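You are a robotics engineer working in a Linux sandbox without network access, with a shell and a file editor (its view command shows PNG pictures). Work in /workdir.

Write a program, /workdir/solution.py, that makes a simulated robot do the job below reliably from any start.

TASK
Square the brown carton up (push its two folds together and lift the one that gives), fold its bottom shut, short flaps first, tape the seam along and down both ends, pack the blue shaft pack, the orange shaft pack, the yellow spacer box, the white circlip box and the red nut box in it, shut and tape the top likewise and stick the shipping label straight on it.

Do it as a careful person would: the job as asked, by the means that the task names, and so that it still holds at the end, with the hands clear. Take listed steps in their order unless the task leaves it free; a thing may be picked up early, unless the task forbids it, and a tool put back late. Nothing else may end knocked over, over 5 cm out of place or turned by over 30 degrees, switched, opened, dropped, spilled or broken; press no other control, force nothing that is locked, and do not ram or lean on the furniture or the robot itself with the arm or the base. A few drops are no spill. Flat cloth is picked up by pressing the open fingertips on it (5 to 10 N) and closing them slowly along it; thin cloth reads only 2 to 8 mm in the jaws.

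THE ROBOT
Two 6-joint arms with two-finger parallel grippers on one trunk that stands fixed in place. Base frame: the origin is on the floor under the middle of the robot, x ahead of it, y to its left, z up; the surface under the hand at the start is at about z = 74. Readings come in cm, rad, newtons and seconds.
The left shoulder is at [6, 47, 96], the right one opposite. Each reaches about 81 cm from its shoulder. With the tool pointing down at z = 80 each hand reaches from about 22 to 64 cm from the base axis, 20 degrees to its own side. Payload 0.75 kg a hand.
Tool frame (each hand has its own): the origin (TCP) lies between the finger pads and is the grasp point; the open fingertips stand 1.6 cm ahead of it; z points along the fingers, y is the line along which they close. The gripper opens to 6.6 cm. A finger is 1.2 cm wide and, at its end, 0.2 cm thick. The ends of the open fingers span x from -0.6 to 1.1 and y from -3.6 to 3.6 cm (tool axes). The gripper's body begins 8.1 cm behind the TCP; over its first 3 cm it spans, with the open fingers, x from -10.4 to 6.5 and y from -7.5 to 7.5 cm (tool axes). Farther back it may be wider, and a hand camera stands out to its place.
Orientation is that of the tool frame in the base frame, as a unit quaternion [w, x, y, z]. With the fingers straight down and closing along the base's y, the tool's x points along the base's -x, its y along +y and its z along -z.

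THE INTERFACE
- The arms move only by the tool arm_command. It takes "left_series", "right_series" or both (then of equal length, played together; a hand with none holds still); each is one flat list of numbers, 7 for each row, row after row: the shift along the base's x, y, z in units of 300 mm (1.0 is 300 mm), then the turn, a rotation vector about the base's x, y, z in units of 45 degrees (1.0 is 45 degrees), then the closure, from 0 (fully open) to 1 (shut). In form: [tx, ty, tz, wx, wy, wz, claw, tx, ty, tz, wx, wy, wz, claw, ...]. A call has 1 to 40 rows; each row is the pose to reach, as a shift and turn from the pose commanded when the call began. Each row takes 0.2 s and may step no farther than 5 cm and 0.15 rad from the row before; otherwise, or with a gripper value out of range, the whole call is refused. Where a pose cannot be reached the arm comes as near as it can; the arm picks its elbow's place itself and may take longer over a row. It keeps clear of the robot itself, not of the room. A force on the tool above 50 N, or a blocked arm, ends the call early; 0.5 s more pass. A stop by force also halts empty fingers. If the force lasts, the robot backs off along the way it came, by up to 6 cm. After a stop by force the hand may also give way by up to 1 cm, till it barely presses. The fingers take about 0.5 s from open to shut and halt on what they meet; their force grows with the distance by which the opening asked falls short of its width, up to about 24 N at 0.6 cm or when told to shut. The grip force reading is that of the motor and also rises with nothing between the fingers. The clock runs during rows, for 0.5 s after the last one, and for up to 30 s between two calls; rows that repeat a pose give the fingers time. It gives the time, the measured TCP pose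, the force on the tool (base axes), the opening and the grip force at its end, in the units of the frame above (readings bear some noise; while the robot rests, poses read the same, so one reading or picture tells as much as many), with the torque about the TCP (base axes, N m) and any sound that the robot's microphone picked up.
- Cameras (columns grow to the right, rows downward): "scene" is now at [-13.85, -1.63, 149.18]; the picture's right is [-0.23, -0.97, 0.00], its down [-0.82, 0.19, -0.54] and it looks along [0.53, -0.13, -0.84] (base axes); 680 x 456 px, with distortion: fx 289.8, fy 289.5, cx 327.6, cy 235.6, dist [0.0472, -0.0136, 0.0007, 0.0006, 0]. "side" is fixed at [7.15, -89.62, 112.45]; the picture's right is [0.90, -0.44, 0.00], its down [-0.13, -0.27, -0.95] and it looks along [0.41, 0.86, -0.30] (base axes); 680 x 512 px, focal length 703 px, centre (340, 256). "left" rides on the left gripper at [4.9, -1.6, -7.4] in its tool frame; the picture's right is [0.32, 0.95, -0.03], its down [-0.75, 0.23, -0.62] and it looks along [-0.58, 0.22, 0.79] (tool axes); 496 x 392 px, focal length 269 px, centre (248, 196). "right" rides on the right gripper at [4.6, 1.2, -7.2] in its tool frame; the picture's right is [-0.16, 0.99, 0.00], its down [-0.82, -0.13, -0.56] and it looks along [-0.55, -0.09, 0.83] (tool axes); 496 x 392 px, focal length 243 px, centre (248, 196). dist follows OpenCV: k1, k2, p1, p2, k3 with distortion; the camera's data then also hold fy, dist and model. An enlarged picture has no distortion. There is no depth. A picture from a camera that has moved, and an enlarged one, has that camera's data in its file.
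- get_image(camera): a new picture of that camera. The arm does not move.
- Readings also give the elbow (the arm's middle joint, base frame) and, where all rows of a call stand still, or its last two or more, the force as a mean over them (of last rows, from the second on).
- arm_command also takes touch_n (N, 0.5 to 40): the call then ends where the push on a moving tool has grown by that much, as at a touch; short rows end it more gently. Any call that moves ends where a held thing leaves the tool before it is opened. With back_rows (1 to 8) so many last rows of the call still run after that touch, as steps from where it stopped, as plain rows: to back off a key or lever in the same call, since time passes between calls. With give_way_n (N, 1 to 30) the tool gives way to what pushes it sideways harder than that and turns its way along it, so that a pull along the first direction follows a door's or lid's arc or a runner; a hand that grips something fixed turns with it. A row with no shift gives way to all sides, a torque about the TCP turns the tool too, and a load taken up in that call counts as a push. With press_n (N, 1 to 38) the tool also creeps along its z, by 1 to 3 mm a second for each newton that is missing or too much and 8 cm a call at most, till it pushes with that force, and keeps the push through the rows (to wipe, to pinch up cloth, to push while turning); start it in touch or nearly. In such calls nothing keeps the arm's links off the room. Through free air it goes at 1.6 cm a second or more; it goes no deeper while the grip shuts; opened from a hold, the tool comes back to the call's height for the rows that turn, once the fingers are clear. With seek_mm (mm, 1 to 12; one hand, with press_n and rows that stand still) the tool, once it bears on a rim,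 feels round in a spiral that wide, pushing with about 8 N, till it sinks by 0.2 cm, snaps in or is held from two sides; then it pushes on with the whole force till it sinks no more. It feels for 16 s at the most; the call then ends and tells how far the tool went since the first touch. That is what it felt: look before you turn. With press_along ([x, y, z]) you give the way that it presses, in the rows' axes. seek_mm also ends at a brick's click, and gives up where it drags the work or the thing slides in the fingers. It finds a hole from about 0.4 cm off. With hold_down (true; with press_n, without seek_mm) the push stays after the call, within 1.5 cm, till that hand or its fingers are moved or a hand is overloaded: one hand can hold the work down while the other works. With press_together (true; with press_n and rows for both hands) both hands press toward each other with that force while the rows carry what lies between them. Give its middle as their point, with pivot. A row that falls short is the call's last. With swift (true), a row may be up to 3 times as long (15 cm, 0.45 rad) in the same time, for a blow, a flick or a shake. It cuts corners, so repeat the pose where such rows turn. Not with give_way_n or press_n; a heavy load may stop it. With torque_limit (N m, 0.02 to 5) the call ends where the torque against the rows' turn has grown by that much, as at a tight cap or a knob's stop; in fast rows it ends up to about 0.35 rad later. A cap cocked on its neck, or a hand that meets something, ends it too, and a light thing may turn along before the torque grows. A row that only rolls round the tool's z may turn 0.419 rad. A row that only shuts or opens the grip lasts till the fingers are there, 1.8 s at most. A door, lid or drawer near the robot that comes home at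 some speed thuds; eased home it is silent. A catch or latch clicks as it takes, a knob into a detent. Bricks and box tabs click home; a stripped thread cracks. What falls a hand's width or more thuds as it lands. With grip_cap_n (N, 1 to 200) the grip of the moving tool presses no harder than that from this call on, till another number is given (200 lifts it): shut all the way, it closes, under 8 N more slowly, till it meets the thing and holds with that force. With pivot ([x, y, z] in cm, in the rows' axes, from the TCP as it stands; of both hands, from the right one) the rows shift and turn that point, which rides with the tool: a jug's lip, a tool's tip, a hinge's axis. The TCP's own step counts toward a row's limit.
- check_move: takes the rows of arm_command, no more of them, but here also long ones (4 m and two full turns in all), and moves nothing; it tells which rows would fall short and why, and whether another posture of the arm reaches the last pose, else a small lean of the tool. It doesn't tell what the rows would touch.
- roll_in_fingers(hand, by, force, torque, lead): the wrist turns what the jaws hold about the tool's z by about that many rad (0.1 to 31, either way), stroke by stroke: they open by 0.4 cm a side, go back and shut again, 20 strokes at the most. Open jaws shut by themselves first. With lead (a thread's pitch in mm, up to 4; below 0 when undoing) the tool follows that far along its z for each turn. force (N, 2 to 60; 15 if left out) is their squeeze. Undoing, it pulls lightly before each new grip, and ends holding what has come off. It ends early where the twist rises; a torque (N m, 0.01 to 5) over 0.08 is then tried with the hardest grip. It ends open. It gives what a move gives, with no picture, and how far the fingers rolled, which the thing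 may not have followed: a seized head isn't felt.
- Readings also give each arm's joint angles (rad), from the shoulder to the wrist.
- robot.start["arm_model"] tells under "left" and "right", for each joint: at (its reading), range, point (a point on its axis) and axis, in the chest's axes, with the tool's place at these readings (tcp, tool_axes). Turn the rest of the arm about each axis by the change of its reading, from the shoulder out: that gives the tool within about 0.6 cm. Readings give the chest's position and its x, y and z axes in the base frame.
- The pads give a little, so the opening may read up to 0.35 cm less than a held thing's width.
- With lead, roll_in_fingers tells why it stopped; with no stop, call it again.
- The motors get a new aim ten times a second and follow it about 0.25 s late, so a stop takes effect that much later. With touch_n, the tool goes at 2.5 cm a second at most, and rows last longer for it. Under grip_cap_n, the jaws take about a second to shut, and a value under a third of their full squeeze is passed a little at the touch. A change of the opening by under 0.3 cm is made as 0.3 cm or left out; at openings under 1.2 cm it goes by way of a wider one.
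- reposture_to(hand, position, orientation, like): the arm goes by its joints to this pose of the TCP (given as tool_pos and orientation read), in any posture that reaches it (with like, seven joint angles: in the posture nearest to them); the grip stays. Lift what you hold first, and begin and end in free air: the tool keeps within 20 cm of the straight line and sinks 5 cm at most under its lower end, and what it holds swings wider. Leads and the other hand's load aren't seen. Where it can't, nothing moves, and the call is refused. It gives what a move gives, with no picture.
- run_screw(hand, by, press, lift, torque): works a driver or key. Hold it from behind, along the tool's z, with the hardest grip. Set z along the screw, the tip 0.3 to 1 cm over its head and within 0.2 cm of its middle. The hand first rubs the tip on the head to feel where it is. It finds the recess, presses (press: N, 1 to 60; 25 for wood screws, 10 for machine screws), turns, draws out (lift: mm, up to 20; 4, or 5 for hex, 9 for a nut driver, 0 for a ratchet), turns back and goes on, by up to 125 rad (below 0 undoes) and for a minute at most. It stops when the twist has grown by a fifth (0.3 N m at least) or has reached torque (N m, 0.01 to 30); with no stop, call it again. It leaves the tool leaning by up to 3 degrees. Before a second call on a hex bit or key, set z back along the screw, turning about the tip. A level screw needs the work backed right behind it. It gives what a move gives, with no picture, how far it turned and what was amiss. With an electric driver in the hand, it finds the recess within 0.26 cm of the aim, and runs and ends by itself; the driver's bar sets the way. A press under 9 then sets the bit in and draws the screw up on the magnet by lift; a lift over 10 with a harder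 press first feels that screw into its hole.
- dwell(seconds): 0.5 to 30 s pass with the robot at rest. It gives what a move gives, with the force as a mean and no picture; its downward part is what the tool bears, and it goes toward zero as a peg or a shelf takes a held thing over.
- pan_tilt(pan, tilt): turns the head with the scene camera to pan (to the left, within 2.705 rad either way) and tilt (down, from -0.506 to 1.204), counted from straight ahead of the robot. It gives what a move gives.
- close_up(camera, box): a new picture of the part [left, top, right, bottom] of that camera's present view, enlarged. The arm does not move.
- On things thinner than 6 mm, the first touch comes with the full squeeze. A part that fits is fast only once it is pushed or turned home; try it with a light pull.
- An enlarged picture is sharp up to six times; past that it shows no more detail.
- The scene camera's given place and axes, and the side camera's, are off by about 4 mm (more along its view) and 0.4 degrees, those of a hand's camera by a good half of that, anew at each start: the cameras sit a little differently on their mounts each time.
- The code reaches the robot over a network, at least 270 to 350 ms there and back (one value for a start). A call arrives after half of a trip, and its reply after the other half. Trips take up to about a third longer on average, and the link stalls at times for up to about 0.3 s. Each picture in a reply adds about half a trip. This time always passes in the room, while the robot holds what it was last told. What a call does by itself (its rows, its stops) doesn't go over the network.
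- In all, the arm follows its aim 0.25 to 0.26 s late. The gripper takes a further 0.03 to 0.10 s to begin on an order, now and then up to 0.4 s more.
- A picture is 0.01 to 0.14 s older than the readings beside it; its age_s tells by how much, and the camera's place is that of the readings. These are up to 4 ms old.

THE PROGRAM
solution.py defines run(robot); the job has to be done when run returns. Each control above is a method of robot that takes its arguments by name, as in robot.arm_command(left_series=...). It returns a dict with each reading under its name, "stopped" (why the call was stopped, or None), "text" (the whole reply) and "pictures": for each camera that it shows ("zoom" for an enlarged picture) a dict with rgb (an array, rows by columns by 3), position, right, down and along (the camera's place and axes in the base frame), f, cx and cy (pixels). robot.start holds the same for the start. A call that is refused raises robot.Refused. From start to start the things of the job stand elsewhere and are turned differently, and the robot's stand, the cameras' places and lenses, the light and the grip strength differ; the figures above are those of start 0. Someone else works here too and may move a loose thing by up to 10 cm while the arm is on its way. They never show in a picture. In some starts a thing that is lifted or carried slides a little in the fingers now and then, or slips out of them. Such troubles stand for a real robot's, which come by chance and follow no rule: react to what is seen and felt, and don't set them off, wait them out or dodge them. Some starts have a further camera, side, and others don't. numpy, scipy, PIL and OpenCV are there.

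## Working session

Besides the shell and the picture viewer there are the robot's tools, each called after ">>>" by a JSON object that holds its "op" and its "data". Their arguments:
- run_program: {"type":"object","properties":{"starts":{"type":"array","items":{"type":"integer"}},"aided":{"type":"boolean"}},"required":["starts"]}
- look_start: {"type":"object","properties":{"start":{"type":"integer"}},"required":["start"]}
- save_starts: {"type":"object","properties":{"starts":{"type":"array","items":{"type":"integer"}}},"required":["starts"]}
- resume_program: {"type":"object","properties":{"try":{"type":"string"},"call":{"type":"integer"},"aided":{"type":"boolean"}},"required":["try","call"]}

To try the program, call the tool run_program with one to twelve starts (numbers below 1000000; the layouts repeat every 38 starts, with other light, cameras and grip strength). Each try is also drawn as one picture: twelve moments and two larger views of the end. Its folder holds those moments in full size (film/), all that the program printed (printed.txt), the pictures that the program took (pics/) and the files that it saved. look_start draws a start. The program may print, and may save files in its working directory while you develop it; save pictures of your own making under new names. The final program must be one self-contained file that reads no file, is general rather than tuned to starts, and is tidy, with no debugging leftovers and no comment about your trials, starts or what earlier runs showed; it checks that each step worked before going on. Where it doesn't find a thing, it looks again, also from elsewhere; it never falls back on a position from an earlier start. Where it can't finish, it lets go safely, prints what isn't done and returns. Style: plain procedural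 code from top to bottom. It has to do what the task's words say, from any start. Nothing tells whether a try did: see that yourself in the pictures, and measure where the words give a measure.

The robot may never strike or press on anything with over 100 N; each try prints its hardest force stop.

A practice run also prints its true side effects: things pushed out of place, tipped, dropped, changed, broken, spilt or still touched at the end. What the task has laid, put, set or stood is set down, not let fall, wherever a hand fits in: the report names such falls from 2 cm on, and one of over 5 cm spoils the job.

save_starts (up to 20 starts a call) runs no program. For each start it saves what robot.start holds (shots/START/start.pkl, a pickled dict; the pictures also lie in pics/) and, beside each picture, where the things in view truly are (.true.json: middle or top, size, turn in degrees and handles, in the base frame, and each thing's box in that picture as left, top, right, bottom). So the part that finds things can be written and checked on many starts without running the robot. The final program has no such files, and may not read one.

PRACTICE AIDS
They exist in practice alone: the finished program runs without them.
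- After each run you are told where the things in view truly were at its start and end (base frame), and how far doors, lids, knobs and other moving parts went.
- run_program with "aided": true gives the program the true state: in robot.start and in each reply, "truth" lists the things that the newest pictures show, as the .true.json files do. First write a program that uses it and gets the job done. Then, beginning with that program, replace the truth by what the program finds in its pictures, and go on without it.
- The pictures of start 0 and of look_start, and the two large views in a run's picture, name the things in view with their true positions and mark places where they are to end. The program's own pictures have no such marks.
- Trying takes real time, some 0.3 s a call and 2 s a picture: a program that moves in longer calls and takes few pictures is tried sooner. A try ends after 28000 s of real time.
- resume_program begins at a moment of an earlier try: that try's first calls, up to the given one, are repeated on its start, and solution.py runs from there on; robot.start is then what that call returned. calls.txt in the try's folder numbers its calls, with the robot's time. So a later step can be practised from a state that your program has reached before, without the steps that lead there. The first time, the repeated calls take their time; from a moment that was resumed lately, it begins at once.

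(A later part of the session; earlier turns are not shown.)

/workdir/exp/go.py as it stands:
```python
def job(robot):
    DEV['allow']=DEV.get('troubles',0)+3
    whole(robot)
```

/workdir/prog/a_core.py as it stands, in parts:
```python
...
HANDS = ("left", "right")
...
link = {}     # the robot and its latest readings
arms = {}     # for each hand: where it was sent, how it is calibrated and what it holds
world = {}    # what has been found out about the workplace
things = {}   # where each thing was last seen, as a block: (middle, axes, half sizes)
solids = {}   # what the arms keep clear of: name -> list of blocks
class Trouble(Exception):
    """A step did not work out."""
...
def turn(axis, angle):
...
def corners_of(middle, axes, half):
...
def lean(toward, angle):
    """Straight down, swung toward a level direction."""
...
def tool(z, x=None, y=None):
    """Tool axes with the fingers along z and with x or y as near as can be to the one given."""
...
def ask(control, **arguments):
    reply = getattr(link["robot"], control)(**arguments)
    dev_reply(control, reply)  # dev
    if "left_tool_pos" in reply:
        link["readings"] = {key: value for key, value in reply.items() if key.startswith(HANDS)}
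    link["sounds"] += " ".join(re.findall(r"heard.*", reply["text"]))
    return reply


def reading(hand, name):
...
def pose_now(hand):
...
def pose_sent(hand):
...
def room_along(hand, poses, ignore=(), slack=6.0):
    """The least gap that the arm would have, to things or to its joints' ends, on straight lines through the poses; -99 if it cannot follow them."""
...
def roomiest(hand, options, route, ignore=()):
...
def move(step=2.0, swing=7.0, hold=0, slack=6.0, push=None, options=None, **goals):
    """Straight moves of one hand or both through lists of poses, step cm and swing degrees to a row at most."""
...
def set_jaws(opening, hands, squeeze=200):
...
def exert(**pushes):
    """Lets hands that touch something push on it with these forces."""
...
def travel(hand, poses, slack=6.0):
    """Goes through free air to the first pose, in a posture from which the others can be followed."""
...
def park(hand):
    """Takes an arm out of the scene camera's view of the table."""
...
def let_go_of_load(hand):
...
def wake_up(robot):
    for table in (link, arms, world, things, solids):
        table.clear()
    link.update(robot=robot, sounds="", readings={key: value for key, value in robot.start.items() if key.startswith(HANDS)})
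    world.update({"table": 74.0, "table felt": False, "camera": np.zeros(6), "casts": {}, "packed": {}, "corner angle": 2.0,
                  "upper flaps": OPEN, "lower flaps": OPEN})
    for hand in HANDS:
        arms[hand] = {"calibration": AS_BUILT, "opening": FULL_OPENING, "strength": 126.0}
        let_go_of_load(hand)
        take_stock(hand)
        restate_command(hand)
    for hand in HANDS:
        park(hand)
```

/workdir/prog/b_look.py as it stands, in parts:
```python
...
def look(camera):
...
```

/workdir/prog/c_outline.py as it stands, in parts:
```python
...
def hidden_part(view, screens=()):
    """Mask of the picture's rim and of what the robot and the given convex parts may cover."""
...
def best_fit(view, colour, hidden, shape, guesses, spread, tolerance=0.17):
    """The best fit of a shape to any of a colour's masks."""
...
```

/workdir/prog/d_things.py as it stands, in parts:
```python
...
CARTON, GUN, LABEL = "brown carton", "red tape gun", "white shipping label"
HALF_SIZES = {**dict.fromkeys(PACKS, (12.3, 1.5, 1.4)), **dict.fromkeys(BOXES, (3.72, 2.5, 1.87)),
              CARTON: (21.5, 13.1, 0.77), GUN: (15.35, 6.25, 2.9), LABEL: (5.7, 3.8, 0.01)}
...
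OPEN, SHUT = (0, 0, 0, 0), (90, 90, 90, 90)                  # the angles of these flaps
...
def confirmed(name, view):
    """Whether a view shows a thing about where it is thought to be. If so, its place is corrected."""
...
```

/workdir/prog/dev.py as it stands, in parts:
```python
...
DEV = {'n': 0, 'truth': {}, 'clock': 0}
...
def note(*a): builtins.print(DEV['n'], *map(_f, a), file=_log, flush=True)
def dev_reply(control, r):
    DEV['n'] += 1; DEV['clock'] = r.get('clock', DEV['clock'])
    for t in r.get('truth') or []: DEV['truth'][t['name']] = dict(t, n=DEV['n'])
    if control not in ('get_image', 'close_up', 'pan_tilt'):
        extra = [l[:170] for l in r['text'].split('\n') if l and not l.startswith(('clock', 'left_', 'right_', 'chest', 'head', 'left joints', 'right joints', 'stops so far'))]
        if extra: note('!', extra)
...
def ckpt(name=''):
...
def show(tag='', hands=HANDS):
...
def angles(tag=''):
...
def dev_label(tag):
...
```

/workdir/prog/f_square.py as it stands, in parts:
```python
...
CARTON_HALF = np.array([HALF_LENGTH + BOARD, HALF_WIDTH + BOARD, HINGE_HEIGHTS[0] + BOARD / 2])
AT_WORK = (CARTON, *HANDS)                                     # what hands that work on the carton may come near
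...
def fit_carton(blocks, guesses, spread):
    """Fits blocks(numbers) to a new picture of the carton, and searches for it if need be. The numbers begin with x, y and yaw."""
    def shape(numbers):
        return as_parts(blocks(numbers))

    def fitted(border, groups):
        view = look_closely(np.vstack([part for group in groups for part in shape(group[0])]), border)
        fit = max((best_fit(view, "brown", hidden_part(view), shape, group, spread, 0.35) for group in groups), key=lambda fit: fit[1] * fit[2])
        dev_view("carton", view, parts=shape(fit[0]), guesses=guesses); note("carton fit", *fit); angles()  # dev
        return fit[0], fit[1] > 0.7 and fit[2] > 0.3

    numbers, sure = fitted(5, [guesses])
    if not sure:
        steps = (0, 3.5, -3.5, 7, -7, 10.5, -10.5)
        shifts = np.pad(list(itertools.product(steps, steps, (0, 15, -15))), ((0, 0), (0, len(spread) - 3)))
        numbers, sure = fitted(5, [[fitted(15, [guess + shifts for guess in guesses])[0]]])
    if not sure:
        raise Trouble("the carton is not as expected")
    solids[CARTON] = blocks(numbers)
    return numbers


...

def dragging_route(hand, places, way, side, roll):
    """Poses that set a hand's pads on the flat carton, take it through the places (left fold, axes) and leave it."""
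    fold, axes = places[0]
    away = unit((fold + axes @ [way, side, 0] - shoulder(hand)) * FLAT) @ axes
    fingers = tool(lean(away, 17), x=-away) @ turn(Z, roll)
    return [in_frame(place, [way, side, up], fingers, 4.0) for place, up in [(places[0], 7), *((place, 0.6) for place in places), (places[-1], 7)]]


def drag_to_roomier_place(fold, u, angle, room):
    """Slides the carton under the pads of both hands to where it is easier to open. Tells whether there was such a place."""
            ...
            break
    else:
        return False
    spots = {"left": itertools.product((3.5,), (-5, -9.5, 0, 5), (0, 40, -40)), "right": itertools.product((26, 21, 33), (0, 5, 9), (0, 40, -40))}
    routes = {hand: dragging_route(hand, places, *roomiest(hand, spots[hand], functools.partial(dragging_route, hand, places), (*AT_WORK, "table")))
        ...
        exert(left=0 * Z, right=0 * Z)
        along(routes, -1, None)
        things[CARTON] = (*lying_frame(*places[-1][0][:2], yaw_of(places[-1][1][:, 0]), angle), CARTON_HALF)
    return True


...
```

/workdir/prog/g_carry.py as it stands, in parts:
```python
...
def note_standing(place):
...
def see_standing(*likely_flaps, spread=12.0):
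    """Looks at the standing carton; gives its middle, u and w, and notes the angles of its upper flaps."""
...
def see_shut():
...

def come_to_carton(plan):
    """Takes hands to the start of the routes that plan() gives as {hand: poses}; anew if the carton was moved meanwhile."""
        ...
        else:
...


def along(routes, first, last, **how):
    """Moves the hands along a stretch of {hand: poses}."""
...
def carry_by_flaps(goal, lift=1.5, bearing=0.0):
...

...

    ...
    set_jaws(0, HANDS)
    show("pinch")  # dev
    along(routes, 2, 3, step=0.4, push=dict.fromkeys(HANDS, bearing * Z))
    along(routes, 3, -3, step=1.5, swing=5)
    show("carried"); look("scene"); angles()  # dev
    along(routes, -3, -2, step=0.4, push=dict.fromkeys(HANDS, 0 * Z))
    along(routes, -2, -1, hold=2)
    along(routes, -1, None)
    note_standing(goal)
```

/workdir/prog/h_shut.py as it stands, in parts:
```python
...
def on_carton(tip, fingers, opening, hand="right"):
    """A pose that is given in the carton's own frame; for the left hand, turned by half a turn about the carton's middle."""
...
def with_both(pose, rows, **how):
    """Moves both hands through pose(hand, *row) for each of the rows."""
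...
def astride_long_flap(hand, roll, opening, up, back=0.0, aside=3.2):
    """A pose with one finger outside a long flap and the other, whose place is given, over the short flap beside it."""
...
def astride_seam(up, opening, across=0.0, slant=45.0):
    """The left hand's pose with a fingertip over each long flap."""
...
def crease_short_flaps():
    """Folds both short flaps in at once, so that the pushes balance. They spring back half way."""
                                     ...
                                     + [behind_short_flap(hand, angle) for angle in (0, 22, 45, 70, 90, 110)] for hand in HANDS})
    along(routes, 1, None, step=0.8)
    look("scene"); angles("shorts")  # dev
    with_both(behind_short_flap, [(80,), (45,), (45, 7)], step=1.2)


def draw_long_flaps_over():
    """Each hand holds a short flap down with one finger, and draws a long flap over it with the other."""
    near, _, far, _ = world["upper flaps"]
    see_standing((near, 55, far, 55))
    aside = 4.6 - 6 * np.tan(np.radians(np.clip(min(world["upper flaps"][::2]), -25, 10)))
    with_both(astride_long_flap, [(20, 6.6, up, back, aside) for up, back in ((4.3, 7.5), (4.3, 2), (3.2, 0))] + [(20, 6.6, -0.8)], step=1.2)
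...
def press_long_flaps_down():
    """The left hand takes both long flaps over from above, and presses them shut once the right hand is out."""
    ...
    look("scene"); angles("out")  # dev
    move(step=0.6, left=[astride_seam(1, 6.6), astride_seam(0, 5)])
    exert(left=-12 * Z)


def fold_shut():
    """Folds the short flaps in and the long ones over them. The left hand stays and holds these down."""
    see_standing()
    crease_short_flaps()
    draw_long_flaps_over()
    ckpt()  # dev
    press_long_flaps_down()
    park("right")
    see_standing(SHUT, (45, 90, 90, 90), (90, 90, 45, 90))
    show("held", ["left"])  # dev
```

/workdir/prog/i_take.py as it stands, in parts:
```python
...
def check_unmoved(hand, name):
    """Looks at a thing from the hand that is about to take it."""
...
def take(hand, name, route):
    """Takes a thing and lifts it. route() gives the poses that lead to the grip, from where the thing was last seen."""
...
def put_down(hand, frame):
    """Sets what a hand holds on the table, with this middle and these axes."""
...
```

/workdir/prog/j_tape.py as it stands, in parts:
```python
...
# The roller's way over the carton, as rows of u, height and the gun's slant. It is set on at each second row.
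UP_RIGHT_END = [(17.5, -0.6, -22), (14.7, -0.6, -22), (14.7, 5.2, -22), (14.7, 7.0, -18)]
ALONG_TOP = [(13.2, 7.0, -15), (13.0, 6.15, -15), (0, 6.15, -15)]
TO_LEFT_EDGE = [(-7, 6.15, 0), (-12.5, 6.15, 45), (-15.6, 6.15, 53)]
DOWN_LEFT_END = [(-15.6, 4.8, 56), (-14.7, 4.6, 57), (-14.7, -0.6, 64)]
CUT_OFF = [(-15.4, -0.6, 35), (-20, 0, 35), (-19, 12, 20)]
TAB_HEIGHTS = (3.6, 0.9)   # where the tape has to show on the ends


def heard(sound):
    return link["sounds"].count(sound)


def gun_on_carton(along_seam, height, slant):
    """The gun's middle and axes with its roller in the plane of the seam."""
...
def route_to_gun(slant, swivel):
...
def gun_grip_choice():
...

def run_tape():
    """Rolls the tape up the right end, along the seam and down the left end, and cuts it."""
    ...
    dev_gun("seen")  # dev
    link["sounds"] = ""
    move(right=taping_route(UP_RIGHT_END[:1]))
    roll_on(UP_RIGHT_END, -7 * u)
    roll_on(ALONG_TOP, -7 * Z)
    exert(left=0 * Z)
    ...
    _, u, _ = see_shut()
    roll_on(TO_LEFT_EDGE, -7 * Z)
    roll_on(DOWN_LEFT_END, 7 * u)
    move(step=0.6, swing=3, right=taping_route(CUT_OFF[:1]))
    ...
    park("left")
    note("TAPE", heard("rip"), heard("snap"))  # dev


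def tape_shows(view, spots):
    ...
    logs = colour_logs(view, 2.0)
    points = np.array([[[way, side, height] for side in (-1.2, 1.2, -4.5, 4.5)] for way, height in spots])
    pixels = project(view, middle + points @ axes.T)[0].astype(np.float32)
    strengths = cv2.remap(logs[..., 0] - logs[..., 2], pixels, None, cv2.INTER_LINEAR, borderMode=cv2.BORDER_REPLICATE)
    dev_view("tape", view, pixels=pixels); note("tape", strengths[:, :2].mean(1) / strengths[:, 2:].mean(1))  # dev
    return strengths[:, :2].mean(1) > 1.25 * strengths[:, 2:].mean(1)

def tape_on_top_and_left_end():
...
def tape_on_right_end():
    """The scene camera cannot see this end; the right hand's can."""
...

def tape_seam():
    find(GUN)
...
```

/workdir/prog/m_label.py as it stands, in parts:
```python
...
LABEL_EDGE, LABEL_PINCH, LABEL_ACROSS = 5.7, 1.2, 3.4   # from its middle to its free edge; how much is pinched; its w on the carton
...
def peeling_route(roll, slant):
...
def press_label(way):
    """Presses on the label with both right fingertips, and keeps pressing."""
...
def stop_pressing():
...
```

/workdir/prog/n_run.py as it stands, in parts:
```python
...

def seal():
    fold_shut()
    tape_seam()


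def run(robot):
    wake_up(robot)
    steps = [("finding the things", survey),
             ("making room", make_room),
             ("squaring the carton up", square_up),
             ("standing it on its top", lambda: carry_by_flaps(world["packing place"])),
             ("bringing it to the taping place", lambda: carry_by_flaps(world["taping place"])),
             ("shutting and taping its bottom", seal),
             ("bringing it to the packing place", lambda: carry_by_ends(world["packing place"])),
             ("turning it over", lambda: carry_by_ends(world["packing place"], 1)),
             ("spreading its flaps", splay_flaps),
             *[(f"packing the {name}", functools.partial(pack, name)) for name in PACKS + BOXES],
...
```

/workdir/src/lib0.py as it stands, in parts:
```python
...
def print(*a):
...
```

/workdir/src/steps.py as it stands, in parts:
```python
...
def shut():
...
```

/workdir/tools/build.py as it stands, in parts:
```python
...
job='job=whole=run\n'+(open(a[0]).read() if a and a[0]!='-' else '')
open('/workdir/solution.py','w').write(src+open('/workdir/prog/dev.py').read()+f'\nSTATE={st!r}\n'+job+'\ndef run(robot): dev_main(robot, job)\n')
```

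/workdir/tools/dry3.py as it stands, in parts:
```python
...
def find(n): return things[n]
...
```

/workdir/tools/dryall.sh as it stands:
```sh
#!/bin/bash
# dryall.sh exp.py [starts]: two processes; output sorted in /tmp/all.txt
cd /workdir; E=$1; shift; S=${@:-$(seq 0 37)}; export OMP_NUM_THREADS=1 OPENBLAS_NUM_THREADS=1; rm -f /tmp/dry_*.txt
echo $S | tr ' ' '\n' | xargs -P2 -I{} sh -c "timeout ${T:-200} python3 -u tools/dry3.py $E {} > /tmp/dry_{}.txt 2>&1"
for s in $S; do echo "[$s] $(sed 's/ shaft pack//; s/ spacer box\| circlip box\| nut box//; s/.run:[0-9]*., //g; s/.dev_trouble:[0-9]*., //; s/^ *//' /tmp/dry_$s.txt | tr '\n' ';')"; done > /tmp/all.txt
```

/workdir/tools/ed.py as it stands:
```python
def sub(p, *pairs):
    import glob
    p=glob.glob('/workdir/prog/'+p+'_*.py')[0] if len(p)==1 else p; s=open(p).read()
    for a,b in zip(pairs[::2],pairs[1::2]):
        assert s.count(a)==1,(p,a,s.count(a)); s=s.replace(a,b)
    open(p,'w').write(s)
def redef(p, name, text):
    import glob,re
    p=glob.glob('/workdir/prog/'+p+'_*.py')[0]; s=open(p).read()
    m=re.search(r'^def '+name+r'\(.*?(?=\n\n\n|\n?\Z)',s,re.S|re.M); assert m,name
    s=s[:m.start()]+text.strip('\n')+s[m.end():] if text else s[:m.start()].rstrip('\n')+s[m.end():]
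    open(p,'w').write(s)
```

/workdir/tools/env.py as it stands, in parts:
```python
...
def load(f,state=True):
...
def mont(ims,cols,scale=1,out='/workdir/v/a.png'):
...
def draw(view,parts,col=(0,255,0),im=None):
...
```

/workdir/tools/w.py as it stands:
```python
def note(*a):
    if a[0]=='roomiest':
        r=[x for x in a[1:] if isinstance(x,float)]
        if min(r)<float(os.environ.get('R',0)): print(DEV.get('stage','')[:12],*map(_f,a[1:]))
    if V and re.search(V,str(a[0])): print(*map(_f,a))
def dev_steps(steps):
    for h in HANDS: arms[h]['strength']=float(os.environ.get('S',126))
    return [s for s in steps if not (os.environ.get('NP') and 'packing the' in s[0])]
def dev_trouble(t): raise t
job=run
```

View /workdir/v/a.png

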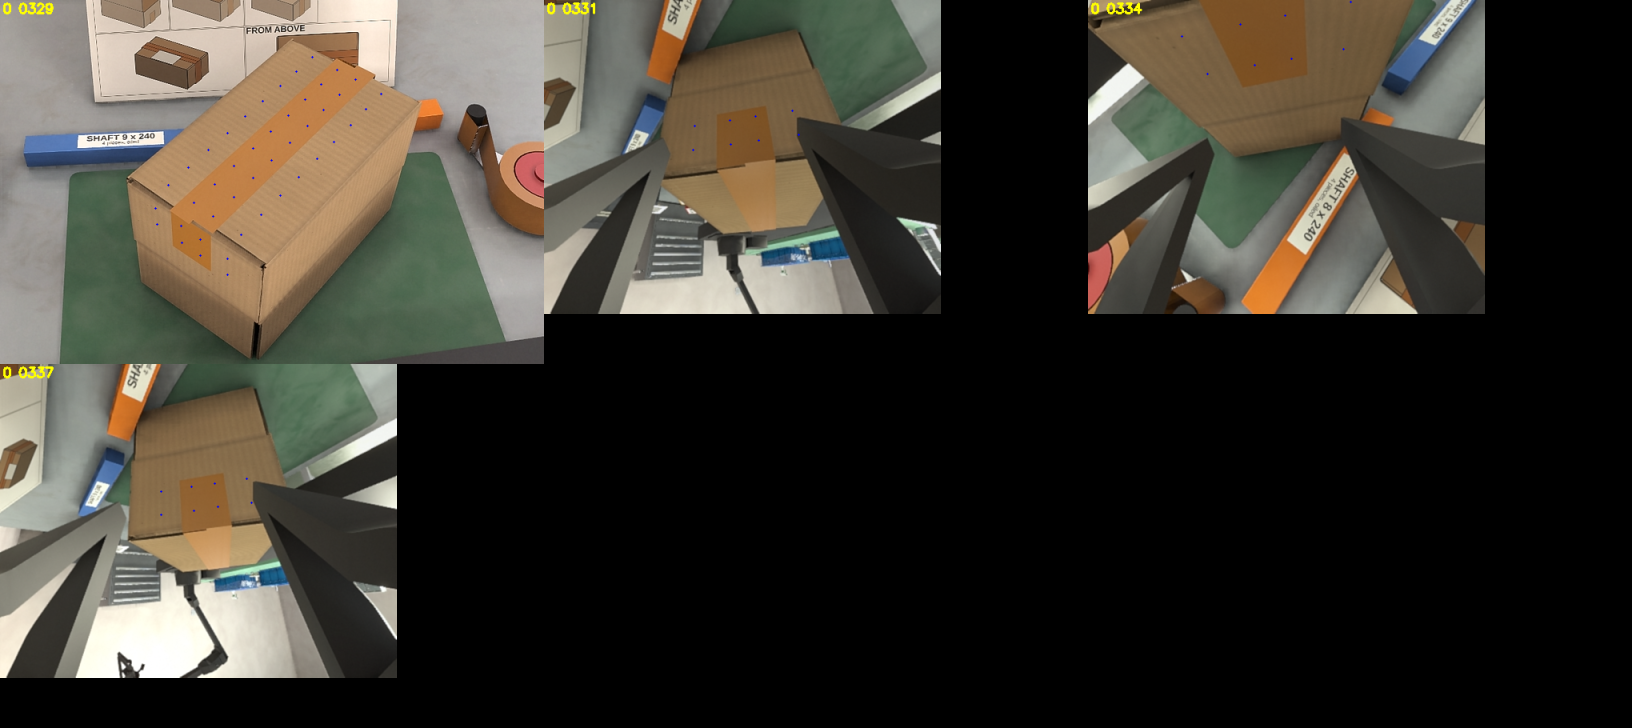

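```bash
cd /workdir && cat > /tmp/e.py <<'EOF'
exec(open('/workdir/tools/ed.py').read())
sub('f','def dragging_route(hand, places, way, side, roll):','def dragging_route(hand, places, slant, way, side, roll):','lean(away, 17)','lean(away, slant)',
'''{"left": itertools.product((3.5,), (-5, -9.5, 0, 5), (0, 40, -40)), "right": itertools.product((26, 21, 33), (0, 5, 9), (0, 40, -40))}''',
'''{"left": itertools.product((17, 22, 30), (3,), (-5, -10, 0, 5), (0, 40, -40)),
             "right": itertools.product((17,), (26, 21, 33), (0, 5, 9), (0, 40, -40))}''')
sub('j','TAB_HEIGHTS = (3.6, 0.9)','TAB_HEIGHTS = (3.8, 1.4)','-4.5, 4.5)]','-4.2, 4.2)]','> 1.25 * strengths[:, 2:].mean(1)','> 1.35 * strengths[:, 2:].max(1)','/ strengths[:, 2:].mean(1))','/ strengths[:, 2:].max(1))',
'[(17.5, -0.6, -22), (14.7, -0.6, -22)','[(17.5, 0.4, -22), (14.7, 0.4, -22)','(-14.7, -0.6, 64)','(-14.7, 0.4, 63)','[(-15.4, -0.6, 35), (-20, 0, 35)','[(-15.4, 0.4, 35), (-20, 1, 35)',
'''def heard(sound):
    return link["sounds"].count(sound)


''','','''    note("TAPE", heard("rip"), heard("snap"))  # dev
''','','''    link["sounds"] = ""
''','''    link["sounds"] = ""  # dev
''','def run_tape():','def run_tape(force):','UP_RIGHT_END, -7 * u','UP_RIGHT_END, -force * u','ALONG_TOP, -7 * Z','ALONG_TOP, -force * Z','TO_LEFT_EDGE, -7 * Z','TO_LEFT_EDGE, -force * Z','DOWN_LEFT_END, 7 * u','DOWN_LEFT_END, force * u')
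redef('j','tape_seam','''
def seal():
    """Shuts the carton and tapes it; again, and harder, as long as the tape shows a gap."""
    for force in (7, 9, 11):
        fold_shut()
        find(GUN)
        grip = gun_grip_choice()[1]
        take("right", GUN, lambda: route_to_gun(*grip))
        run_tape(force)
        put_down("right", things[GUN])
        park("right")
        if held_shut() and tape_on_top_and_left_end().all() and tape_on_right_end().all():
            return
        park("right")
    raise Trouble("the tape does not lie all along the seam and down both ends")
''')
redef('n','seal','')
sub('a','''    link["sounds"] += " ".join(re.findall(r"heard.*", reply["text"]))
''','','robot=robot, sounds="", ','robot=robot, ')
sub('/workdir/prog/dev.py',"    for t in r.get('truth') or []: DEV","    link['sounds'] = link.get('sounds', '') + ' '.join(re.findall(r'heard.*', r['text']))\n    for t in r.get('truth') or []: DEV")
sub('g','''def come_to_carton(''','''def held_shut():
    """Looks at the flaps, which no hand is on, and tells whether they stay shut."""
    see_standing(world["upper flaps"], SHUT, (46, 90, 46, 90), (30, 85, 30, 85), (0, 55, 0, 55), (33, 85, 0, 85), (0, 85, 33, 85))
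    return world["upper flaps"][2] > 72


def come_to_carton(''','''    show("pinch")  # dev
''','''    show("pinch")  # dev
    if min(reading(hand, "width") for hand in HANDS) < 0.12:
        along({hand: poses[1::-1] for hand, poses in routes.items()}, 0, None)
        raise Trouble("a flap is not in the jaws")
''','''    along(routes, -1, None)
    note_standing(goal)''','''    along(routes, -1, None)
    note_standing(goal)
    see_standing()''')
sub('k','''    note_standing(goal)''','''    note_standing(goal)
    see_standing()''')
sub('f','numbers, sure = fitted(5, [guesses])','numbers, sure = fitted(5, [[guess] for guess in guesses])')
redef('h','draw_long_flaps_over','''
def drawing_over_route(hand):
    """Poses that take a hand astride its long flap: from above or, if that leans inward already, from the end."""
    angle = world["upper flaps"][2 * (hand == "left")]
    if angle > 15:
        rows = [(80, 6.6, up, back, 5.2) for up, back in ((1.4, 8), (1.2, 4), (1.2, 0))] + [(80, 6.6, 0.3, 0, aside) for aside in np.linspace(5.2, 3.2, 5)]
    else:
        rows = [(20, 6.6, up, back, 4.6 - 0.11 * np.clip(angle, -25, 3)) for up, back in ((4.3, 7.5), (4.3, 2), (3.2, 0))]
        rows += [(roll, 6.6, up) for roll, up in ((20, -0.8), (35, -0.3), (48, 0), (62, 0.2), (80, 0.3))]
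    return [astride_long_flap(hand, *row) for row in rows]


def draw_long_flaps_over():
    """Each hand holds a short flap down with one finger, and draws a long flap over it with the other."""
    routes = come_to_carton(lambda: {hand: drawing_over_route(hand) for hand in HANDS})
    along(routes, 1, 4, step=1.2)
    exert(left=-12 * Z, right=-12 * Z)
    along(routes, 4, None, step=1)
    show("rolled"); look("scene"); angles()  # dev
    with_both(astride_long_flap, [(80, 4.6, 0.3), (80, 2.2, 0.3)], step=0.3, hold=3)
    show("closed")  # dev
    see_standing((65, 90, 65, 90))
''')
sub('h','''(45, 7)], step=1.2)
''','''(45, 7)], step=1.2)
    world["upper flaps"] = (min(near, 3), 55, min(far, 3), 55)
''','''    along(routes, 1, None, step=0.8)
''','''    near, _, far, _ = world["upper flaps"]
    along(routes, 1, None, step=0.8)
''','''astride_seam(0, 5)])
    exert(left=-12 * Z)
''','''astride_seam(0, 5)])
''')
redef('h','fold_shut','''
def fold_shut():
    """Folds the short flaps in and the long ones over them. The left hand stays and holds these down."""
    if held_shut():
        along(come_to_carton(lambda: {"left": [astride_seam(up, 5) for up in (5, 0)]}), 1, None, step=0.8)
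    else:
        if max(world["upper flaps"][::2]) <= 15:
            crease_short_flaps()
        draw_long_flaps_over()
        ckpt()  # dev
        press_long_flaps_down()
    exert(left=-12 * Z)
    show("held", ["left"])  # dev
    if pose_now("left")[0][2] > pose_sent("left")[0][2] + 1.2:
        raise Trouble("the flaps do not go down")
    park("right")
    see_shut()
''')
EOF
python3 /tmp/e.py; ls runs/083_start2 | grep label; python3 tools/vw.py 083_start2 3 0.7 _label; cat prog/l_pack.py
```

```text
view_0602_spot_whitelabel.pkl
view_0604_conf_whitelabel.pkl
view_0607_label.pkl
view_0609_label.pkl
view_0611_label.pkl
view_0616_label.pkl
view_0634_label.pkl
# ------------------------------------------------------------------ packing

FLOOR = BOARD / 2 - HINGE_HEIGHTS[1]
# Where things go in the carton, as u, w and the height that they rest on: the packs side by side, the boxes in a row on them.
PACK_SLOTS = [(0, across, FLOOR) for across in (2.5, -2.5)]
BOX_SLOTS = [(way, 0, FLOOR + 2.8) for way in (8.7, -8.7, 0)]
SPREAD = (-15, -15, -15, -15)
BOX_CORNER = np.array([28.0, 32.0])   # boxes that are in the way go as near to here as they can
# Ways to take a pack or box, the easiest first: from which end, and how far the hand leans along it and across it.
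MOVING_GRIPS = sorted(itertools.product((0, 180), range(-32, 57, 8), (0, 7, -7, 13, -13, 20, -20, 26, -26)),
                      key=lambda grip: abs(grip[1]) + 3 * abs(grip[2]))
LIFTING_GRIPS = [grip for grip in MOVING_GRIPS if grip[1] <= 32 and abs(grip[2]) <= 13]
DRAWING_GRIPS = sorted(itertools.product((0, 180), range(-12, 49, 12), (0, 9, -9, 18, -18, 25, -25, 31, -31)),
                       key=lambda grip: abs(grip[1] - 13) + 3 * abs(grip[2]))


def inside_flap(hand, outward, angle, up=0.0):
    """A pose with the fingertips on the inside of a flap that leans out by this angle."""
    c, s = cos_sin(angle)
    return on_carton(outward * (CARTON_HALF - 0.9 + 6 * s) + (4.9 + 6 * c + up) * Z, tool(lean(-X, 35), x=X), 0, hand)


def splay_flaps():
    """Bends the upper flaps outward, opposite ones at once, to give a hand room between them."""
    see_standing()
    rows = [(X, -30, 5)] + [(outward, angle) for outward in (X, -Y) for angle in (-25, 0, 20, 36, 37, 36, 10, -25)] + [(-Y, -25, 5)]
    routes = come_to_carton(lambda: {hand: [inside_flap(hand, *row) for row in rows] for hand in HANDS})
    along(routes, 1, None, step=0.9)
    for hand in HANDS:
        park(hand)
    see_standing(SPREAD, OPEN)
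    if max(world["upper flaps"][::2]) > -4:
        raise Trouble("the flaps do not stay apart")


@functools.cache
def leaning_fingers(end, slant, sideways):
    return turn(Z, end) @ turn(X, sideways) @ tool(lean(X, slant), x=-X)


def around(block, end, slant, sideways, back=0.0, offset=0.0, play=1.8):
    """A pose with a finger on each side of a pack or box. The hand leans by slant along it and by sideways across it."""
    half = block[2]
    opening = min(2 * half[1] + play, FULL_OPENING)
    fingers = leaning_fingers(end, slant, sideways)
    lowest = 0.55 + (opening / 2 - 0.6) * abs(cos_sin(sideways)[1]) + 0.6 * abs(cos_sin(slant)[1])
    depth = 0.4 + min(half[2] - lowest, 0.8)
    return in_frame(block, [offset, 0, 0.4] - (depth / fingers[2, 2] + back) * fingers[:, 2], fingers, opening)


def route_around(block, grip, offset=0.0):
    return [around(block, *grip, back, offset, play) for back, play in ((10, 1.8), (3.5, 1.8), (0, 1.8), (0, 0.8))]


def likely_grips(hand, name, block, grips, offset, weight):
    """Those of the grips that a hand has the reach, the strength and the room for."""
    fingers = block[1] @ np.array([leaning_fingers(*grip) for grip in grips])
    tips = block[0] + offset * block[1][:, 0] + 0.4 * Z - fingers[:, :, 2] / fingers[:, 2:, 2] / 2
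    joints = postures_for(hand, tips, fingers)
    fit = (joint_margin(joints).max(1) > 0.08) & (strength_to_spare(hand, tips, fingers, weight) > 0.3)
    if fit.any():
        fit[fit] = clearance(hand, joints[fit, 0], 2 * block[2][1] + 1, (name, "table", *HANDS)) > 0
    return list(itertools.compress(grips, fit))


def room_to_grip(hand, name, block, grip):
    """How much room a hand has to take a pack or box that lies like this block."""
    return room_along(hand, route_around(block, grip) + [around((block[0] + 5 * Z, *block[1:]), *grip)], (name, "table", *HANDS))


def route_into(hand, name, slot, slant, pitch, carried_at, opening):
    """Poses that lower a thing, whose middle is at carried_at in the tool's axes, into a slot. The hand leans to the carton's middle."""
    inward, half = SIDE[hand] * X, things[name][2]
    fingers = turn(X, 4.6 * slot[1]) @ tool(lean(inward, slant), x=-inward)
    return [on_carton(slot + (half[2] + 0.3 + 0.1 * abs(slot[1]) + up) * Z - fingers @ carried_at, fingers, opening)
            for up in (15 - slot[2] + half[0] * abs(cos_sin(pitch)[1]), 2, 0)]


def packing_plan(name, block, slots, reserve=0.0):
    """The best hand, grip, slot and slant in the carton for a thing that lies like this block, or None."""
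    @functools.cache
    def room_at_table(hand, grip):
        return room_to_grip(hand, name, block, grip)

    @functools.cache
    def room_in_carton(hand, slot, slant, pitch):
        return room_along(hand, route_into(hand, name, slot, slant, pitch, -0.8 * Z, 2 * block[2][1] + 1), ("table", *HANDS))

    def awkwardness(hand, grip, slot, slant):
        roll = 4.6 * slot[1] * SIDE[hand] - grip[2]
        return abs(grip[1]) + 3 * abs(grip[2]) + abs(roll) + 5 * abs(slant - grip[1]) + 40 * slots.index(slot) * (name in BOXES)

    plans = sorted(((hand, grip, slot, grip[1] + pitch) for hand in HANDS
                    for grip in likely_grips(hand, name, block, LIFTING_GRIPS, 0, WEIGHTS[name] + 0.4 * reserve)
                    for slot in slots for pitch in (0, -8, 8, -16)), key=lambda plan: awkwardness(*plan))
    for least in (1.0, 0.2 + 0.7 * reserve):
        for hand, grip, slot, slant in plans:
            if room_at_table(hand, grip) > least and room_in_carton(hand, slot, slant, slant - grip[1]) > least / 2 - 0.2:
                return hand, grip, slot, slant
    return None


def drawn(block, offset, swing, pull, lift=0.0):
    """Where a pack that is held at an offset from its middle lies, when it is swung round its other end, pulled and lifted."""
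    (middle, axes, half), end = block, np.sign(offset)
    turned = axes @ turn(Z, swing) @ turn(Y, -end * np.degrees(lift / (2 * half[0])))
    return middle + end * ((half[0] + pull) * turned[:, 0] - half[0] * axes[:, 0]), turned, half


def stages_of(name, draws):
    """How a pack lies before and after each stroke (swing, pull) of the draws (hand, offset, strokes)."""
    stages = [things[name]]
    for _, offset, strokes in draws:
        for stroke in strokes:
            stages.append(drawn(stages[-1], offset, *stroke))
    return stages


def drawing_route(name, draw, grip):
    """Poses that take a pack near one end, draw it over the table and leave it."""
    offset, stages = draw[1], stages_of(name, [draw])
    return (route_around(stages[0], grip, offset) + [around(drawn(block, offset, 0, 0, 1.3), *grip, 0, offset, 0.8) for block in stages]
            + [around(stages[-1], *grip, back, offset, 0.8) for back in (0, 0.3, 6)])


def outline_of(block):
    middle, axes, half = block
    return middle + np.array([[x, y, 0] for x in np.linspace(-1, 1, 2 + int(half[0])) for y in (-1, 0, 1)]) * half @ axes.T


def gap_to_others(name, block):
    return gap_to(outline_of(block), all_but(name)).min()


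def trips(before, after, offset):
    """Whether the end of a pack that lies on the table would be pushed against the mat's edge."""
    gaps = [gap_to(middle - np.sign(offset) * half[0] * axes[:, 0], [world["mat"]]) for middle, axes, half in (before, after)]
    return gaps[0] > -2 and gaps[1] < min(gaps[0], 2)


def drawing_plan(name, slots):
    """Searches for draws that bring a pack to where it can be lifted. Gives them and the grip for the first, or None."""
    first_gap, first_grips, queue, seen = gap_to_others(name, things[name]) - 0.4, {}, [], set()

    def offer(effort, block, grips, draws):
        way_to_go = min(length((block[0] - shoulder(hand)) * FLAT) for hand in HANDS)
        heapq.heappush(queue, (effort + way_to_go, draws, effort, block, grips))

    def offer_new_draws(effort, block, draws):
        for hand, share in itertools.product(HANDS, (0.88, -0.88, 0.6, -0.6) if name in PACKS else (0.6, -0.6)):
            offer(effort + 18 - 12 * abs(share), block, DRAWING_GRIPS, draws + [(hand, share * block[2][0], ())])

    @functools.cache
    def best_grip(draw):
        return most_room(draw[0], first_grips[draw], lambda *grip: drawing_route(name, draw, grip), (name, "table", *HANDS), 0.3)

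    offer_new_draws(0, things[name], [])
    while queue and len(seen) < 6000:
        _, draws, effort, block, grips = heapq.heappop(queue)
        hand, offset, strokes = draws[-1]
        state = (hand, offset, not strokes, *np.round(block[0] / 2), round(yaw_of(block[1][:, 0]) / 8))
        if state in seen or gap_to_others(name, block) < min(1.6 if draws[1:] else 0.8, first_gap):
            continue
        if draws[1:] and best_grip(draws[0])[0] < -0.4:
            continue
        seen.add(state)
        grips = likely_grips(hand, name, block, grips, offset, 0)
        if not grips:
            continue
        first_grips.setdefault(draws[0], grips)
        for swing, pull in ((8, 0), (-8, 0), (0, 3), (0, -3)):
            after = drawn(block, offset, swing, pull)
            if pull >= 0 or not trips(block, after, offset):
                offer(effort + 1 + 2 * (pull < 0), after, grips, draws[:-1] + [(hand, offset, (*strokes, (swing, pull)))])
        if strokes:
            offer_new_draws(effort + abs(grips[0][2]) / 6, block, draws)
            if packing_plan(name, block, slots, 1.0) and best_grip(draws[0])[0] > -0.4:
                note("search", len(seen), len(draws))  # dev
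                return draws, best_grip(draws[0])[1]
    note("search", len(seen), "failed")  # dev
    return None


def cleared_drawing_plan(name, slots):
    """Moves the boxes off the way that a thing is best drawn along, and gives the plan for drawing it."""
    boxes = {box: solids.pop(box) for box in BOXES if box in solids}
    plan = drawing_plan(name, slots)
    solids.update(boxes)
    for margin in (3, 9) if plan else ():
        clear_boxes([(middle, axes, half + margin) for middle, axes, half in stages_of(name, plan[0])], 1)
        if among_boxes := drawing_plan(name, slots):
            return among_boxes
    raise Trouble(f"the {name} is out of reach")


def draw_nearer(name, slots):
    """A pack is too heavy to lift at arm's length, so it is first drawn nearer by one end."""
    draws, grip = cleared_drawing_plan(name, slots)
    hand = draws[0][0]
    note("draw", name, hand, draws[0][1], "".join({8: "L", -8: "R", 3: "p", -3: "X"}[sum(s)] for s in draws[0][2]), grip)  # dev
    park(OTHER[hand])
    travel(hand, drawing_route(name, draws[0], grip))
    check_unmoved(hand, name)
    route = drawing_route(name, draws[0], grip)
    move(step=0.9, hold=1, **{hand: route[1:4]})
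    set_jaws(0, [hand], SQUEEZES[name])
    show("end grip", [hand])  # dev
    move(step=0.4, hold=1, push={hand: WEIGHTS[name] / 2 * Z}, **{hand: [(*route[4][:2], 0)]})
    move(step=0.8, swing=3, **{hand: [(*pose[:2], 0) for pose in route[5:-3]]})
    show("drawn", [hand])  # dev
    move(step=0.4, push={hand: 0 * Z}, **{hand: [(*route[-3][:2], 0)]})
    move(hold=3, **{hand: [(*route[-2][:2], 5.5)]})
    move(**{hand: [(*route[-1][:2], 5.5)]})
    note_place(name, stages_of(name, draws[:1])[-1])
    note("expected", things[name][0], yaw_of(things[name][1][:, 0]))  # dev
    if not confirmed(name, look(hand)):
        park(hand)
        find(name)


def moving_plan(name, suits):
    """The hand, grip and block with which a box gets to a free spot that suits(block), near to the left arm, or None."""
    def with_fingers(block):
        return (*block[:2], block[2] + 1.6 * Y)

    middle, _, half = things[name]
    others = [with_fingers(things[box]) for box in BOXES if box != name and box in solids]
    spots = np.array(sorted(itertools.product(range(22, 60), range(-10, 51), [middle[2]]), key=lambda spot: length(spot[:2] - BOX_CORNER)))
    spots = spots[(gap_to(spots, [world["table top"]]) < -3.2) & (gap_to(spots, all_but(name)) > 4.5)]
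    for least, hand in itertools.product((0.5, -1), HANDS):
        grips = {(*grip[:2], 0): grip for grip in MOVING_GRIPS[::-1] if room_to_grip(hand, name, things[name], grip) > least}
        for spot, yaw in itertools.product(spots if grips else (), (90, -90, 60, -120, 120, -60, 0, 180)):
            goal = (spot, turn(Z, yaw), half)
            if gap_to(outline_of(goal), others).min() > 1 and gap_to_others(name, with_fingers(goal)) > 1 and suits(goal):
                for squared in likely_grips(hand, name, goal, [grip for grip in MOVING_GRIPS if grip in grips], 0, 0):
                    if room_to_grip(hand, name, goal, squared) > 0.7:
                        return hand, grips[squared], goal
    return None


def move_aside(name, hand, grip, goal):
    note("aside", name, hand, grip, things[name][0], goal[0], yaw_of(goal[1][:, 0]))  # dev
    take(hand, name, lambda: route_around(things[name], grip))
    put_down(hand, goal)
    park(hand)


def well_placed(name, zones, margin, block):
    """Whether a box would be out of the zones, and could be taken while the carton stands open at the packing place."""
    if gap_to(outline_of(block), zones).min() < margin:
        return False
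    x, y, yaw = world["packing place"]
    present, solids[CARTON] = solids[CARTON], carton_blocks([x, y, world["table"] + CARTON_HALF[2]], turn(Z, yaw), SPREAD, SHUT)
    within_reach = any(room_to_grip("left", name, block, grip) > 0.8 for grip in likely_grips("left", name, block, MOVING_GRIPS, 0, 0))
    solids[CARTON] = present
    return within_reach


def clear_boxes(zones, rounds):
    """Moves the boxes out of the zones. From the second round on, all are moved closer together to make room."""
    boxes = sorted((name for name in BOXES if name in solids), key=lambda name: length(things[name][0][:2] - BOX_CORNER))
    for k, name in enumerate(boxes * rounds):
        misplaced = [box for box in boxes if not well_placed(box, zones, 0, things[box])]
        if name in misplaced or (misplaced and k >= len(boxes)):
            plan = moving_plan(name, functools.partial(well_placed, name, zones, 0.7))
            if plan and (name in misplaced or length(plan[2][0] - things[name][0]) > 1.2):
                move_aside(name, *plan)


def make_room():
    """Moves the boxes away from where the carton is going to be handled."""
    for name in BOXES:
        find(name)
    middle, axes, half = find(CARTON)
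    needed = [(middle - 24 * axes[:, 0], axes, np.array([4.0, 3.0, 9.0])), (middle - 22 * axes[:, 0], axes, np.array([3.5, 13.5, 9.0])),
              (*standing_frame(*world["packing place"]), CARTON_HALF + [2, 2, 20])]
    clear_boxes(needed, 3)
    if any(gap_to(outline_of(things[name]), needed).min() < -1 for name in BOXES):
        raise Trouble("a box is in the carton's way")


def pack(name):
    """Puts a pack or box into one of the free slots."""
    slots = [slot for slot in (PACK_SLOTS if name in PACKS else BOX_SLOTS) if slot not in world["packed"].values()]
    see_standing()
    find(name)
    for _ in range(7):
        plan = packing_plan(name, things[name], slots)
        if plan:
            break
        if name in BOXES and (detour := moving_plan(name, lambda block: packing_plan(name, block, slots))):
            move_aside(name, *detour)
        else:
            draw_nearer(name, slots)
    if not plan:
        raise Trouble(f"no hand can bring the {name} to the carton")
    hand, grip, slot, slant = plan
    note("plan", name, plan)  # dev
    park(OTHER[hand])
    take(hand, name, lambda: route_around(things[name], grip))

    def route():
        return route_into(hand, name, slot, slant, slant - grip[1], arms[hand]["weight point"], 0)

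    travel(hand, route())
    see_in_hand(hand)
    see_standing()
    above, nearly, down = route()
    move(step=1, hold=1, **{hand: [above, nearly]})
    move(step=0.4, hold=1, **{hand: [down]})
    show("down", [hand]); dev_inside(hand)  # dev
    if pose_now(hand)[0][2] > down[0][2] + 1.4 or not gripped(hand, name):
        raise Trouble(f"the {name} does not get down into the carton")
    release(hand, min(2 * things[name][2][1] + 1.2, FULL_OPENING))
    world["packed"][name] = slot
    move(step=1.2, **{hand: [shifted(hand, above[0] - down[0])]})
    dev_inside(hand)  # dev
    park(hand)
```

View /workdir/v/a.png

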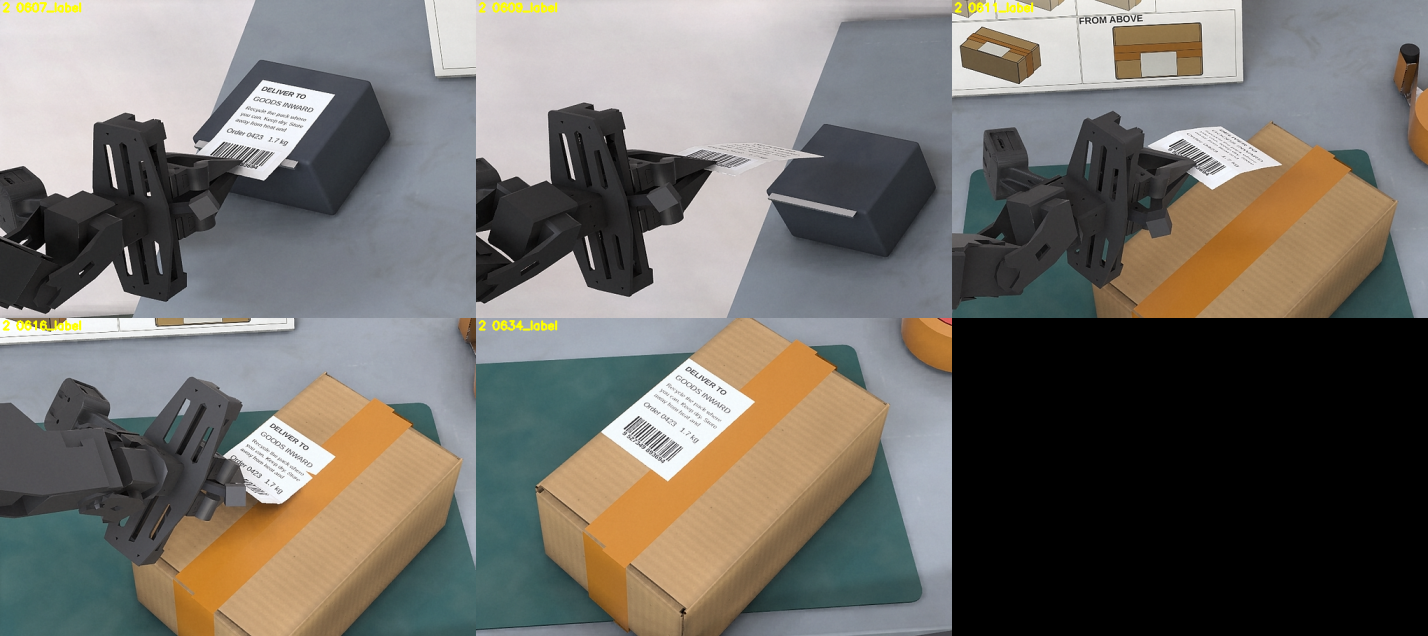

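```bash
cd /workdir && grep -E '^[0-9]+ label' runs/083_start2/log.txt | cut -c1-150; python3 - <<'EOF'
import json,glob
for f in glob.glob('/workdir/shots/0/pics/*scene*.true.json'):
    d=json.load(open(f)); d=d if isinstance(d,list) else d.get('things',d)
    print([ (t['name'],[k for k in t if k not in ('name','centre','size','yaw','tilt','box','foot_top_z')]) for t in d if 'flap' not in t['name'] and 'wall' not in t['name']])
EOF
cat > /tmp/e.py <<'EOF'
exec(open('/workdir/tools/ed.py').read())
redef('m','laying_label','''
def laying_label(roll, way, up, dip=45.0, opening=0.0, askew=(0.0, 0.0)):
    """The left hand's pose over the carton. askew is how far the label is swung and shifted in the fingers."""
    fingers = tool(lean(X, 90 - dip), y=roll * Z)
    return on_carton([way, LABEL_ACROSS, CARTON_HALF[2] + up] - askew[1] * fingers[:, 0], fingers @ turn(Y, -askew[0]), opening)


def see_label_in_hand(roll):
    """How far the drooping label is swung and shifted in the fingers, or None if it does not show there."""
    tip, fingers = pose_now("left")

    def shape(numbers):
        swing, shift, slide, *droops = numbers
        axes = fingers @ turn(Y, swing)
        steps = [axes @ turn(X, roll * droop)[:, 2] * 2 * LABEL_EDGE / 3 for droop in np.cumsum([0, *droops])]
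        spine = np.cumsum([tip + axes @ [shift, 0, slide - LABEL_PINCH], *steps], 0)
        return [np.vstack([spine[k:k + 2] + side * HALF_SIZES[LABEL][1] * axes[:, 0] for side in (-1, 1)]) for k in range(3)]

    view = look_closely(tip + 5 * fingers[:, 2], 10)
    numbers, agreement, seen = best_fit(view, "white", hidden_part(view), shape, [[swing, 0, 0, 20, 6] for swing in (0, 8, -8, 16, -16, 25, -25)],
                                        [8, 0.6, 0.5, 8, 4])
    dev_view("label", view, parts=shape(numbers)); note("label in hand", numbers, agreement, seen)  # dev
    return numbers[:2] if agreement > 0.7 and seen > 0.4 else None


def label_lies_straight():
    middle, axes, _ = things[CARTON]

    def shape(numbers):
        return [corners_of(middle + axes @ [*numbers[:2], CARTON_HALF[2]], axes @ turn(Z, numbers[2]), HALF_SIZES[LABEL])]

    view = look_closely(corners_of(*things[CARTON]), 0)
    numbers, agreement, _ = best_fit(view, "white", hidden_part(view), shape, list(itertools.product((-2, 0, 2), (1, 3, 5), (-15, 0, 15))), [2, 2, 10], 0.25)
    dev_view("label", view, parts=shape(numbers)); note("label lies", numbers, agreement)  # dev
    return agreement > 0.7 and abs(numbers[2]) < 10
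''')
redef('m','stick_label','''
def peel_label():
    """Peels the label off its feeder and brings it over the carton. Gives the hand's roll, and how askew the label is in it."""
    find(LABEL)
    rolls = sorted((1, -1), key=lambda roll: -room_along("left", [laying_label(roll, -3, up) for up in (12, 2)], AT_WORK))
    roll, slant = roomiest("left", itertools.product(rolls, (65, 60, 55, 50)), peeling_route, (LABEL,))
    travel("left", peeling_route(roll, slant))
    check_unmoved("left", LABEL)
    routes = {"left": peeling_route(roll, slant)}
    along(routes, 1, 3, step=0.8, hold=1)
    set_jaws(0, ["left"])
    along(routes, 3, None, step=0.7)
    arms["left"]["load"] = np.array([[0, -1.5 * roll, 6, 5.5]])
    del solids[LABEL][0]
    travel("left", [laying_label(roll, -4, 11, 15), laying_label(roll, -3, 12), laying_label(roll, -3.6, 2)])
    dev_label("shown")  # dev
    askew = see_label_in_hand(roll)
    if askew is None and confirmed(LABEL, look_closely(corners_of(*things[LABEL]), 5)):
        raise Trouble("the label is still on its feeder")
    return roll, (0, 0) if askew is None else askew


def stick_label():
    """Lays the label beside the seam, its free end first, and presses it on."""
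    see_shut()
    roll, askew = peel_label()
    see_shut()
    move(left=[laying_label(roll, -3, 12, askew=askew)])
    move(step=0.7, left=[laying_label(roll, way, up, askew=askew) for way, up in ((-3, 7), (-3.6, 4), (-3.6, 2))])
    dev_label("laid")  # dev
    press_label(4.3)
    set_jaws(1.6, ["left"])
    move(step=0.6, left=[laying_label(roll, way, up, opening=1.6, askew=askew) for way, up in ((-6.5, 3.5), (-11, 8))])
    let_go_of_load("left")
    park("left")
    for way in (0.3, -3.7):
        stop_pressing()
        press_label(way)
    stop_pressing()
    park("right")
    dev_label("stuck")  # dev
    see_shut()
    if not label_lies_straight():
        print("Not done: the label does not lie straight on the carton.")
''')
EOF
python3 /tmp/e.py; cat > /tmp/v.py <<'EOF'
exec(open('/workdir/tools/env.py').read())
ims=[]
def dev_view(t,v,parts): ims.append(draw(v,parts))
d=load('runs/083_start2/view_0611_label.pkl')
def look_closely(*a): return d['view']
see_label_in_hand(np.sign(pose_now('left')[1][2,1]))
d=load('runs/083_start2/view_0634_label.pkl'); print(label_lies_straight()); mont(ims,2,0.8)
EOF
python3 /tmp/v.py
```

```text
607 label pinch [-22.51  49.08   2.37] -114.00 0 [1.95 2.55] carton -50.82
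609 label peeled [-29.    45.85  12.27] -114.00 39 [ 8.85 15.45] carton -50.82
611 label shown [-0.44  4.13 14.17] -141.00 31 [11.45 16.65] carton -50.82
616 label laid [0.49 4.46 6.87] -141.00 6 [5.15 8.35] carton -51.29
634 label stuck [-0.    4.48  5.27] -141.00 0 [5.15 5.25] carton -51.29
[('brown carton', []), ('blue shaft pack', []), ('brown carton inside', ['top']), ('orange shaft pack', []), ('yellow spacer box', []), ('white circlip box', []), ('red nut box', []), ('shipping label', []), ('label feeder', [])]
label in hand [ 1.06  0.01 -0.4  14.79  4.62] 1.00 0.83
label lies [-0.16  4.3  -0.17] 1.00
True
```

View /workdir/v/a.png

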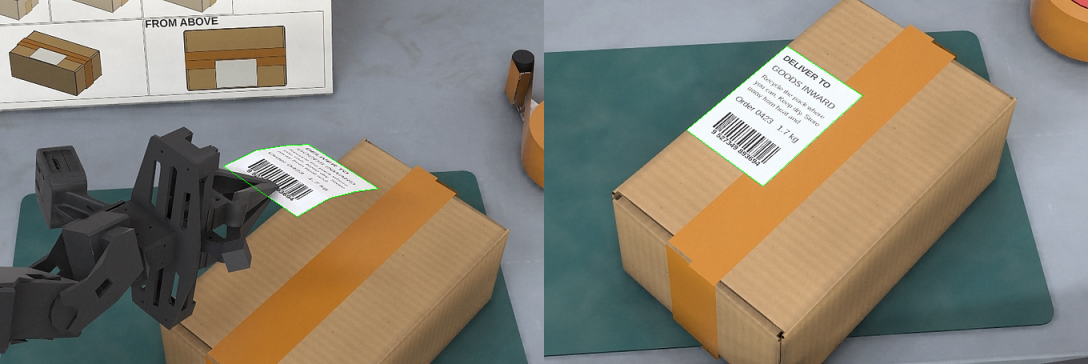

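```bash
cd /workdir && cat >> tools/fakes.py <<'EOF'
def tape_shows(v,spots): return np.ones(len(spots),bool)
def see_label_in_hand(r): return (0,0)
def label_lies_straight(): return True
EOF
R=-0.3 python3 tools/dry3.py tools/w.py 3 | cut -c1-200 && python3 tools/build.py exp/go.py && (R=-0.3 T=400 nohup tools/dryall.sh tools/w.py >/dev/null 2>&1 &)
cat > tools/s.sh <<'EOF'
#!/bin/bash
# s.sh RUN : one-line stage summary and troubles
cd /workdir; for R in $(ls -d runs/$1_* | sort -V); do echo "== ${R#runs/} $(grep -E 'CKPT [a-zD]' $R/log.txt | grep -vE 'CKPT (trouble|end)' | tail -1 | cut -c1-70)"; grep -E "TROUBLE|CRASH|RECOVERY|OFF POST|thud|${G:-zzzz}" $R/log.txt | cut -c1-${W:-190}; done
EOF
chmod +x tools/s.sh
```

```text
3 ok 1052 376 8.4
```

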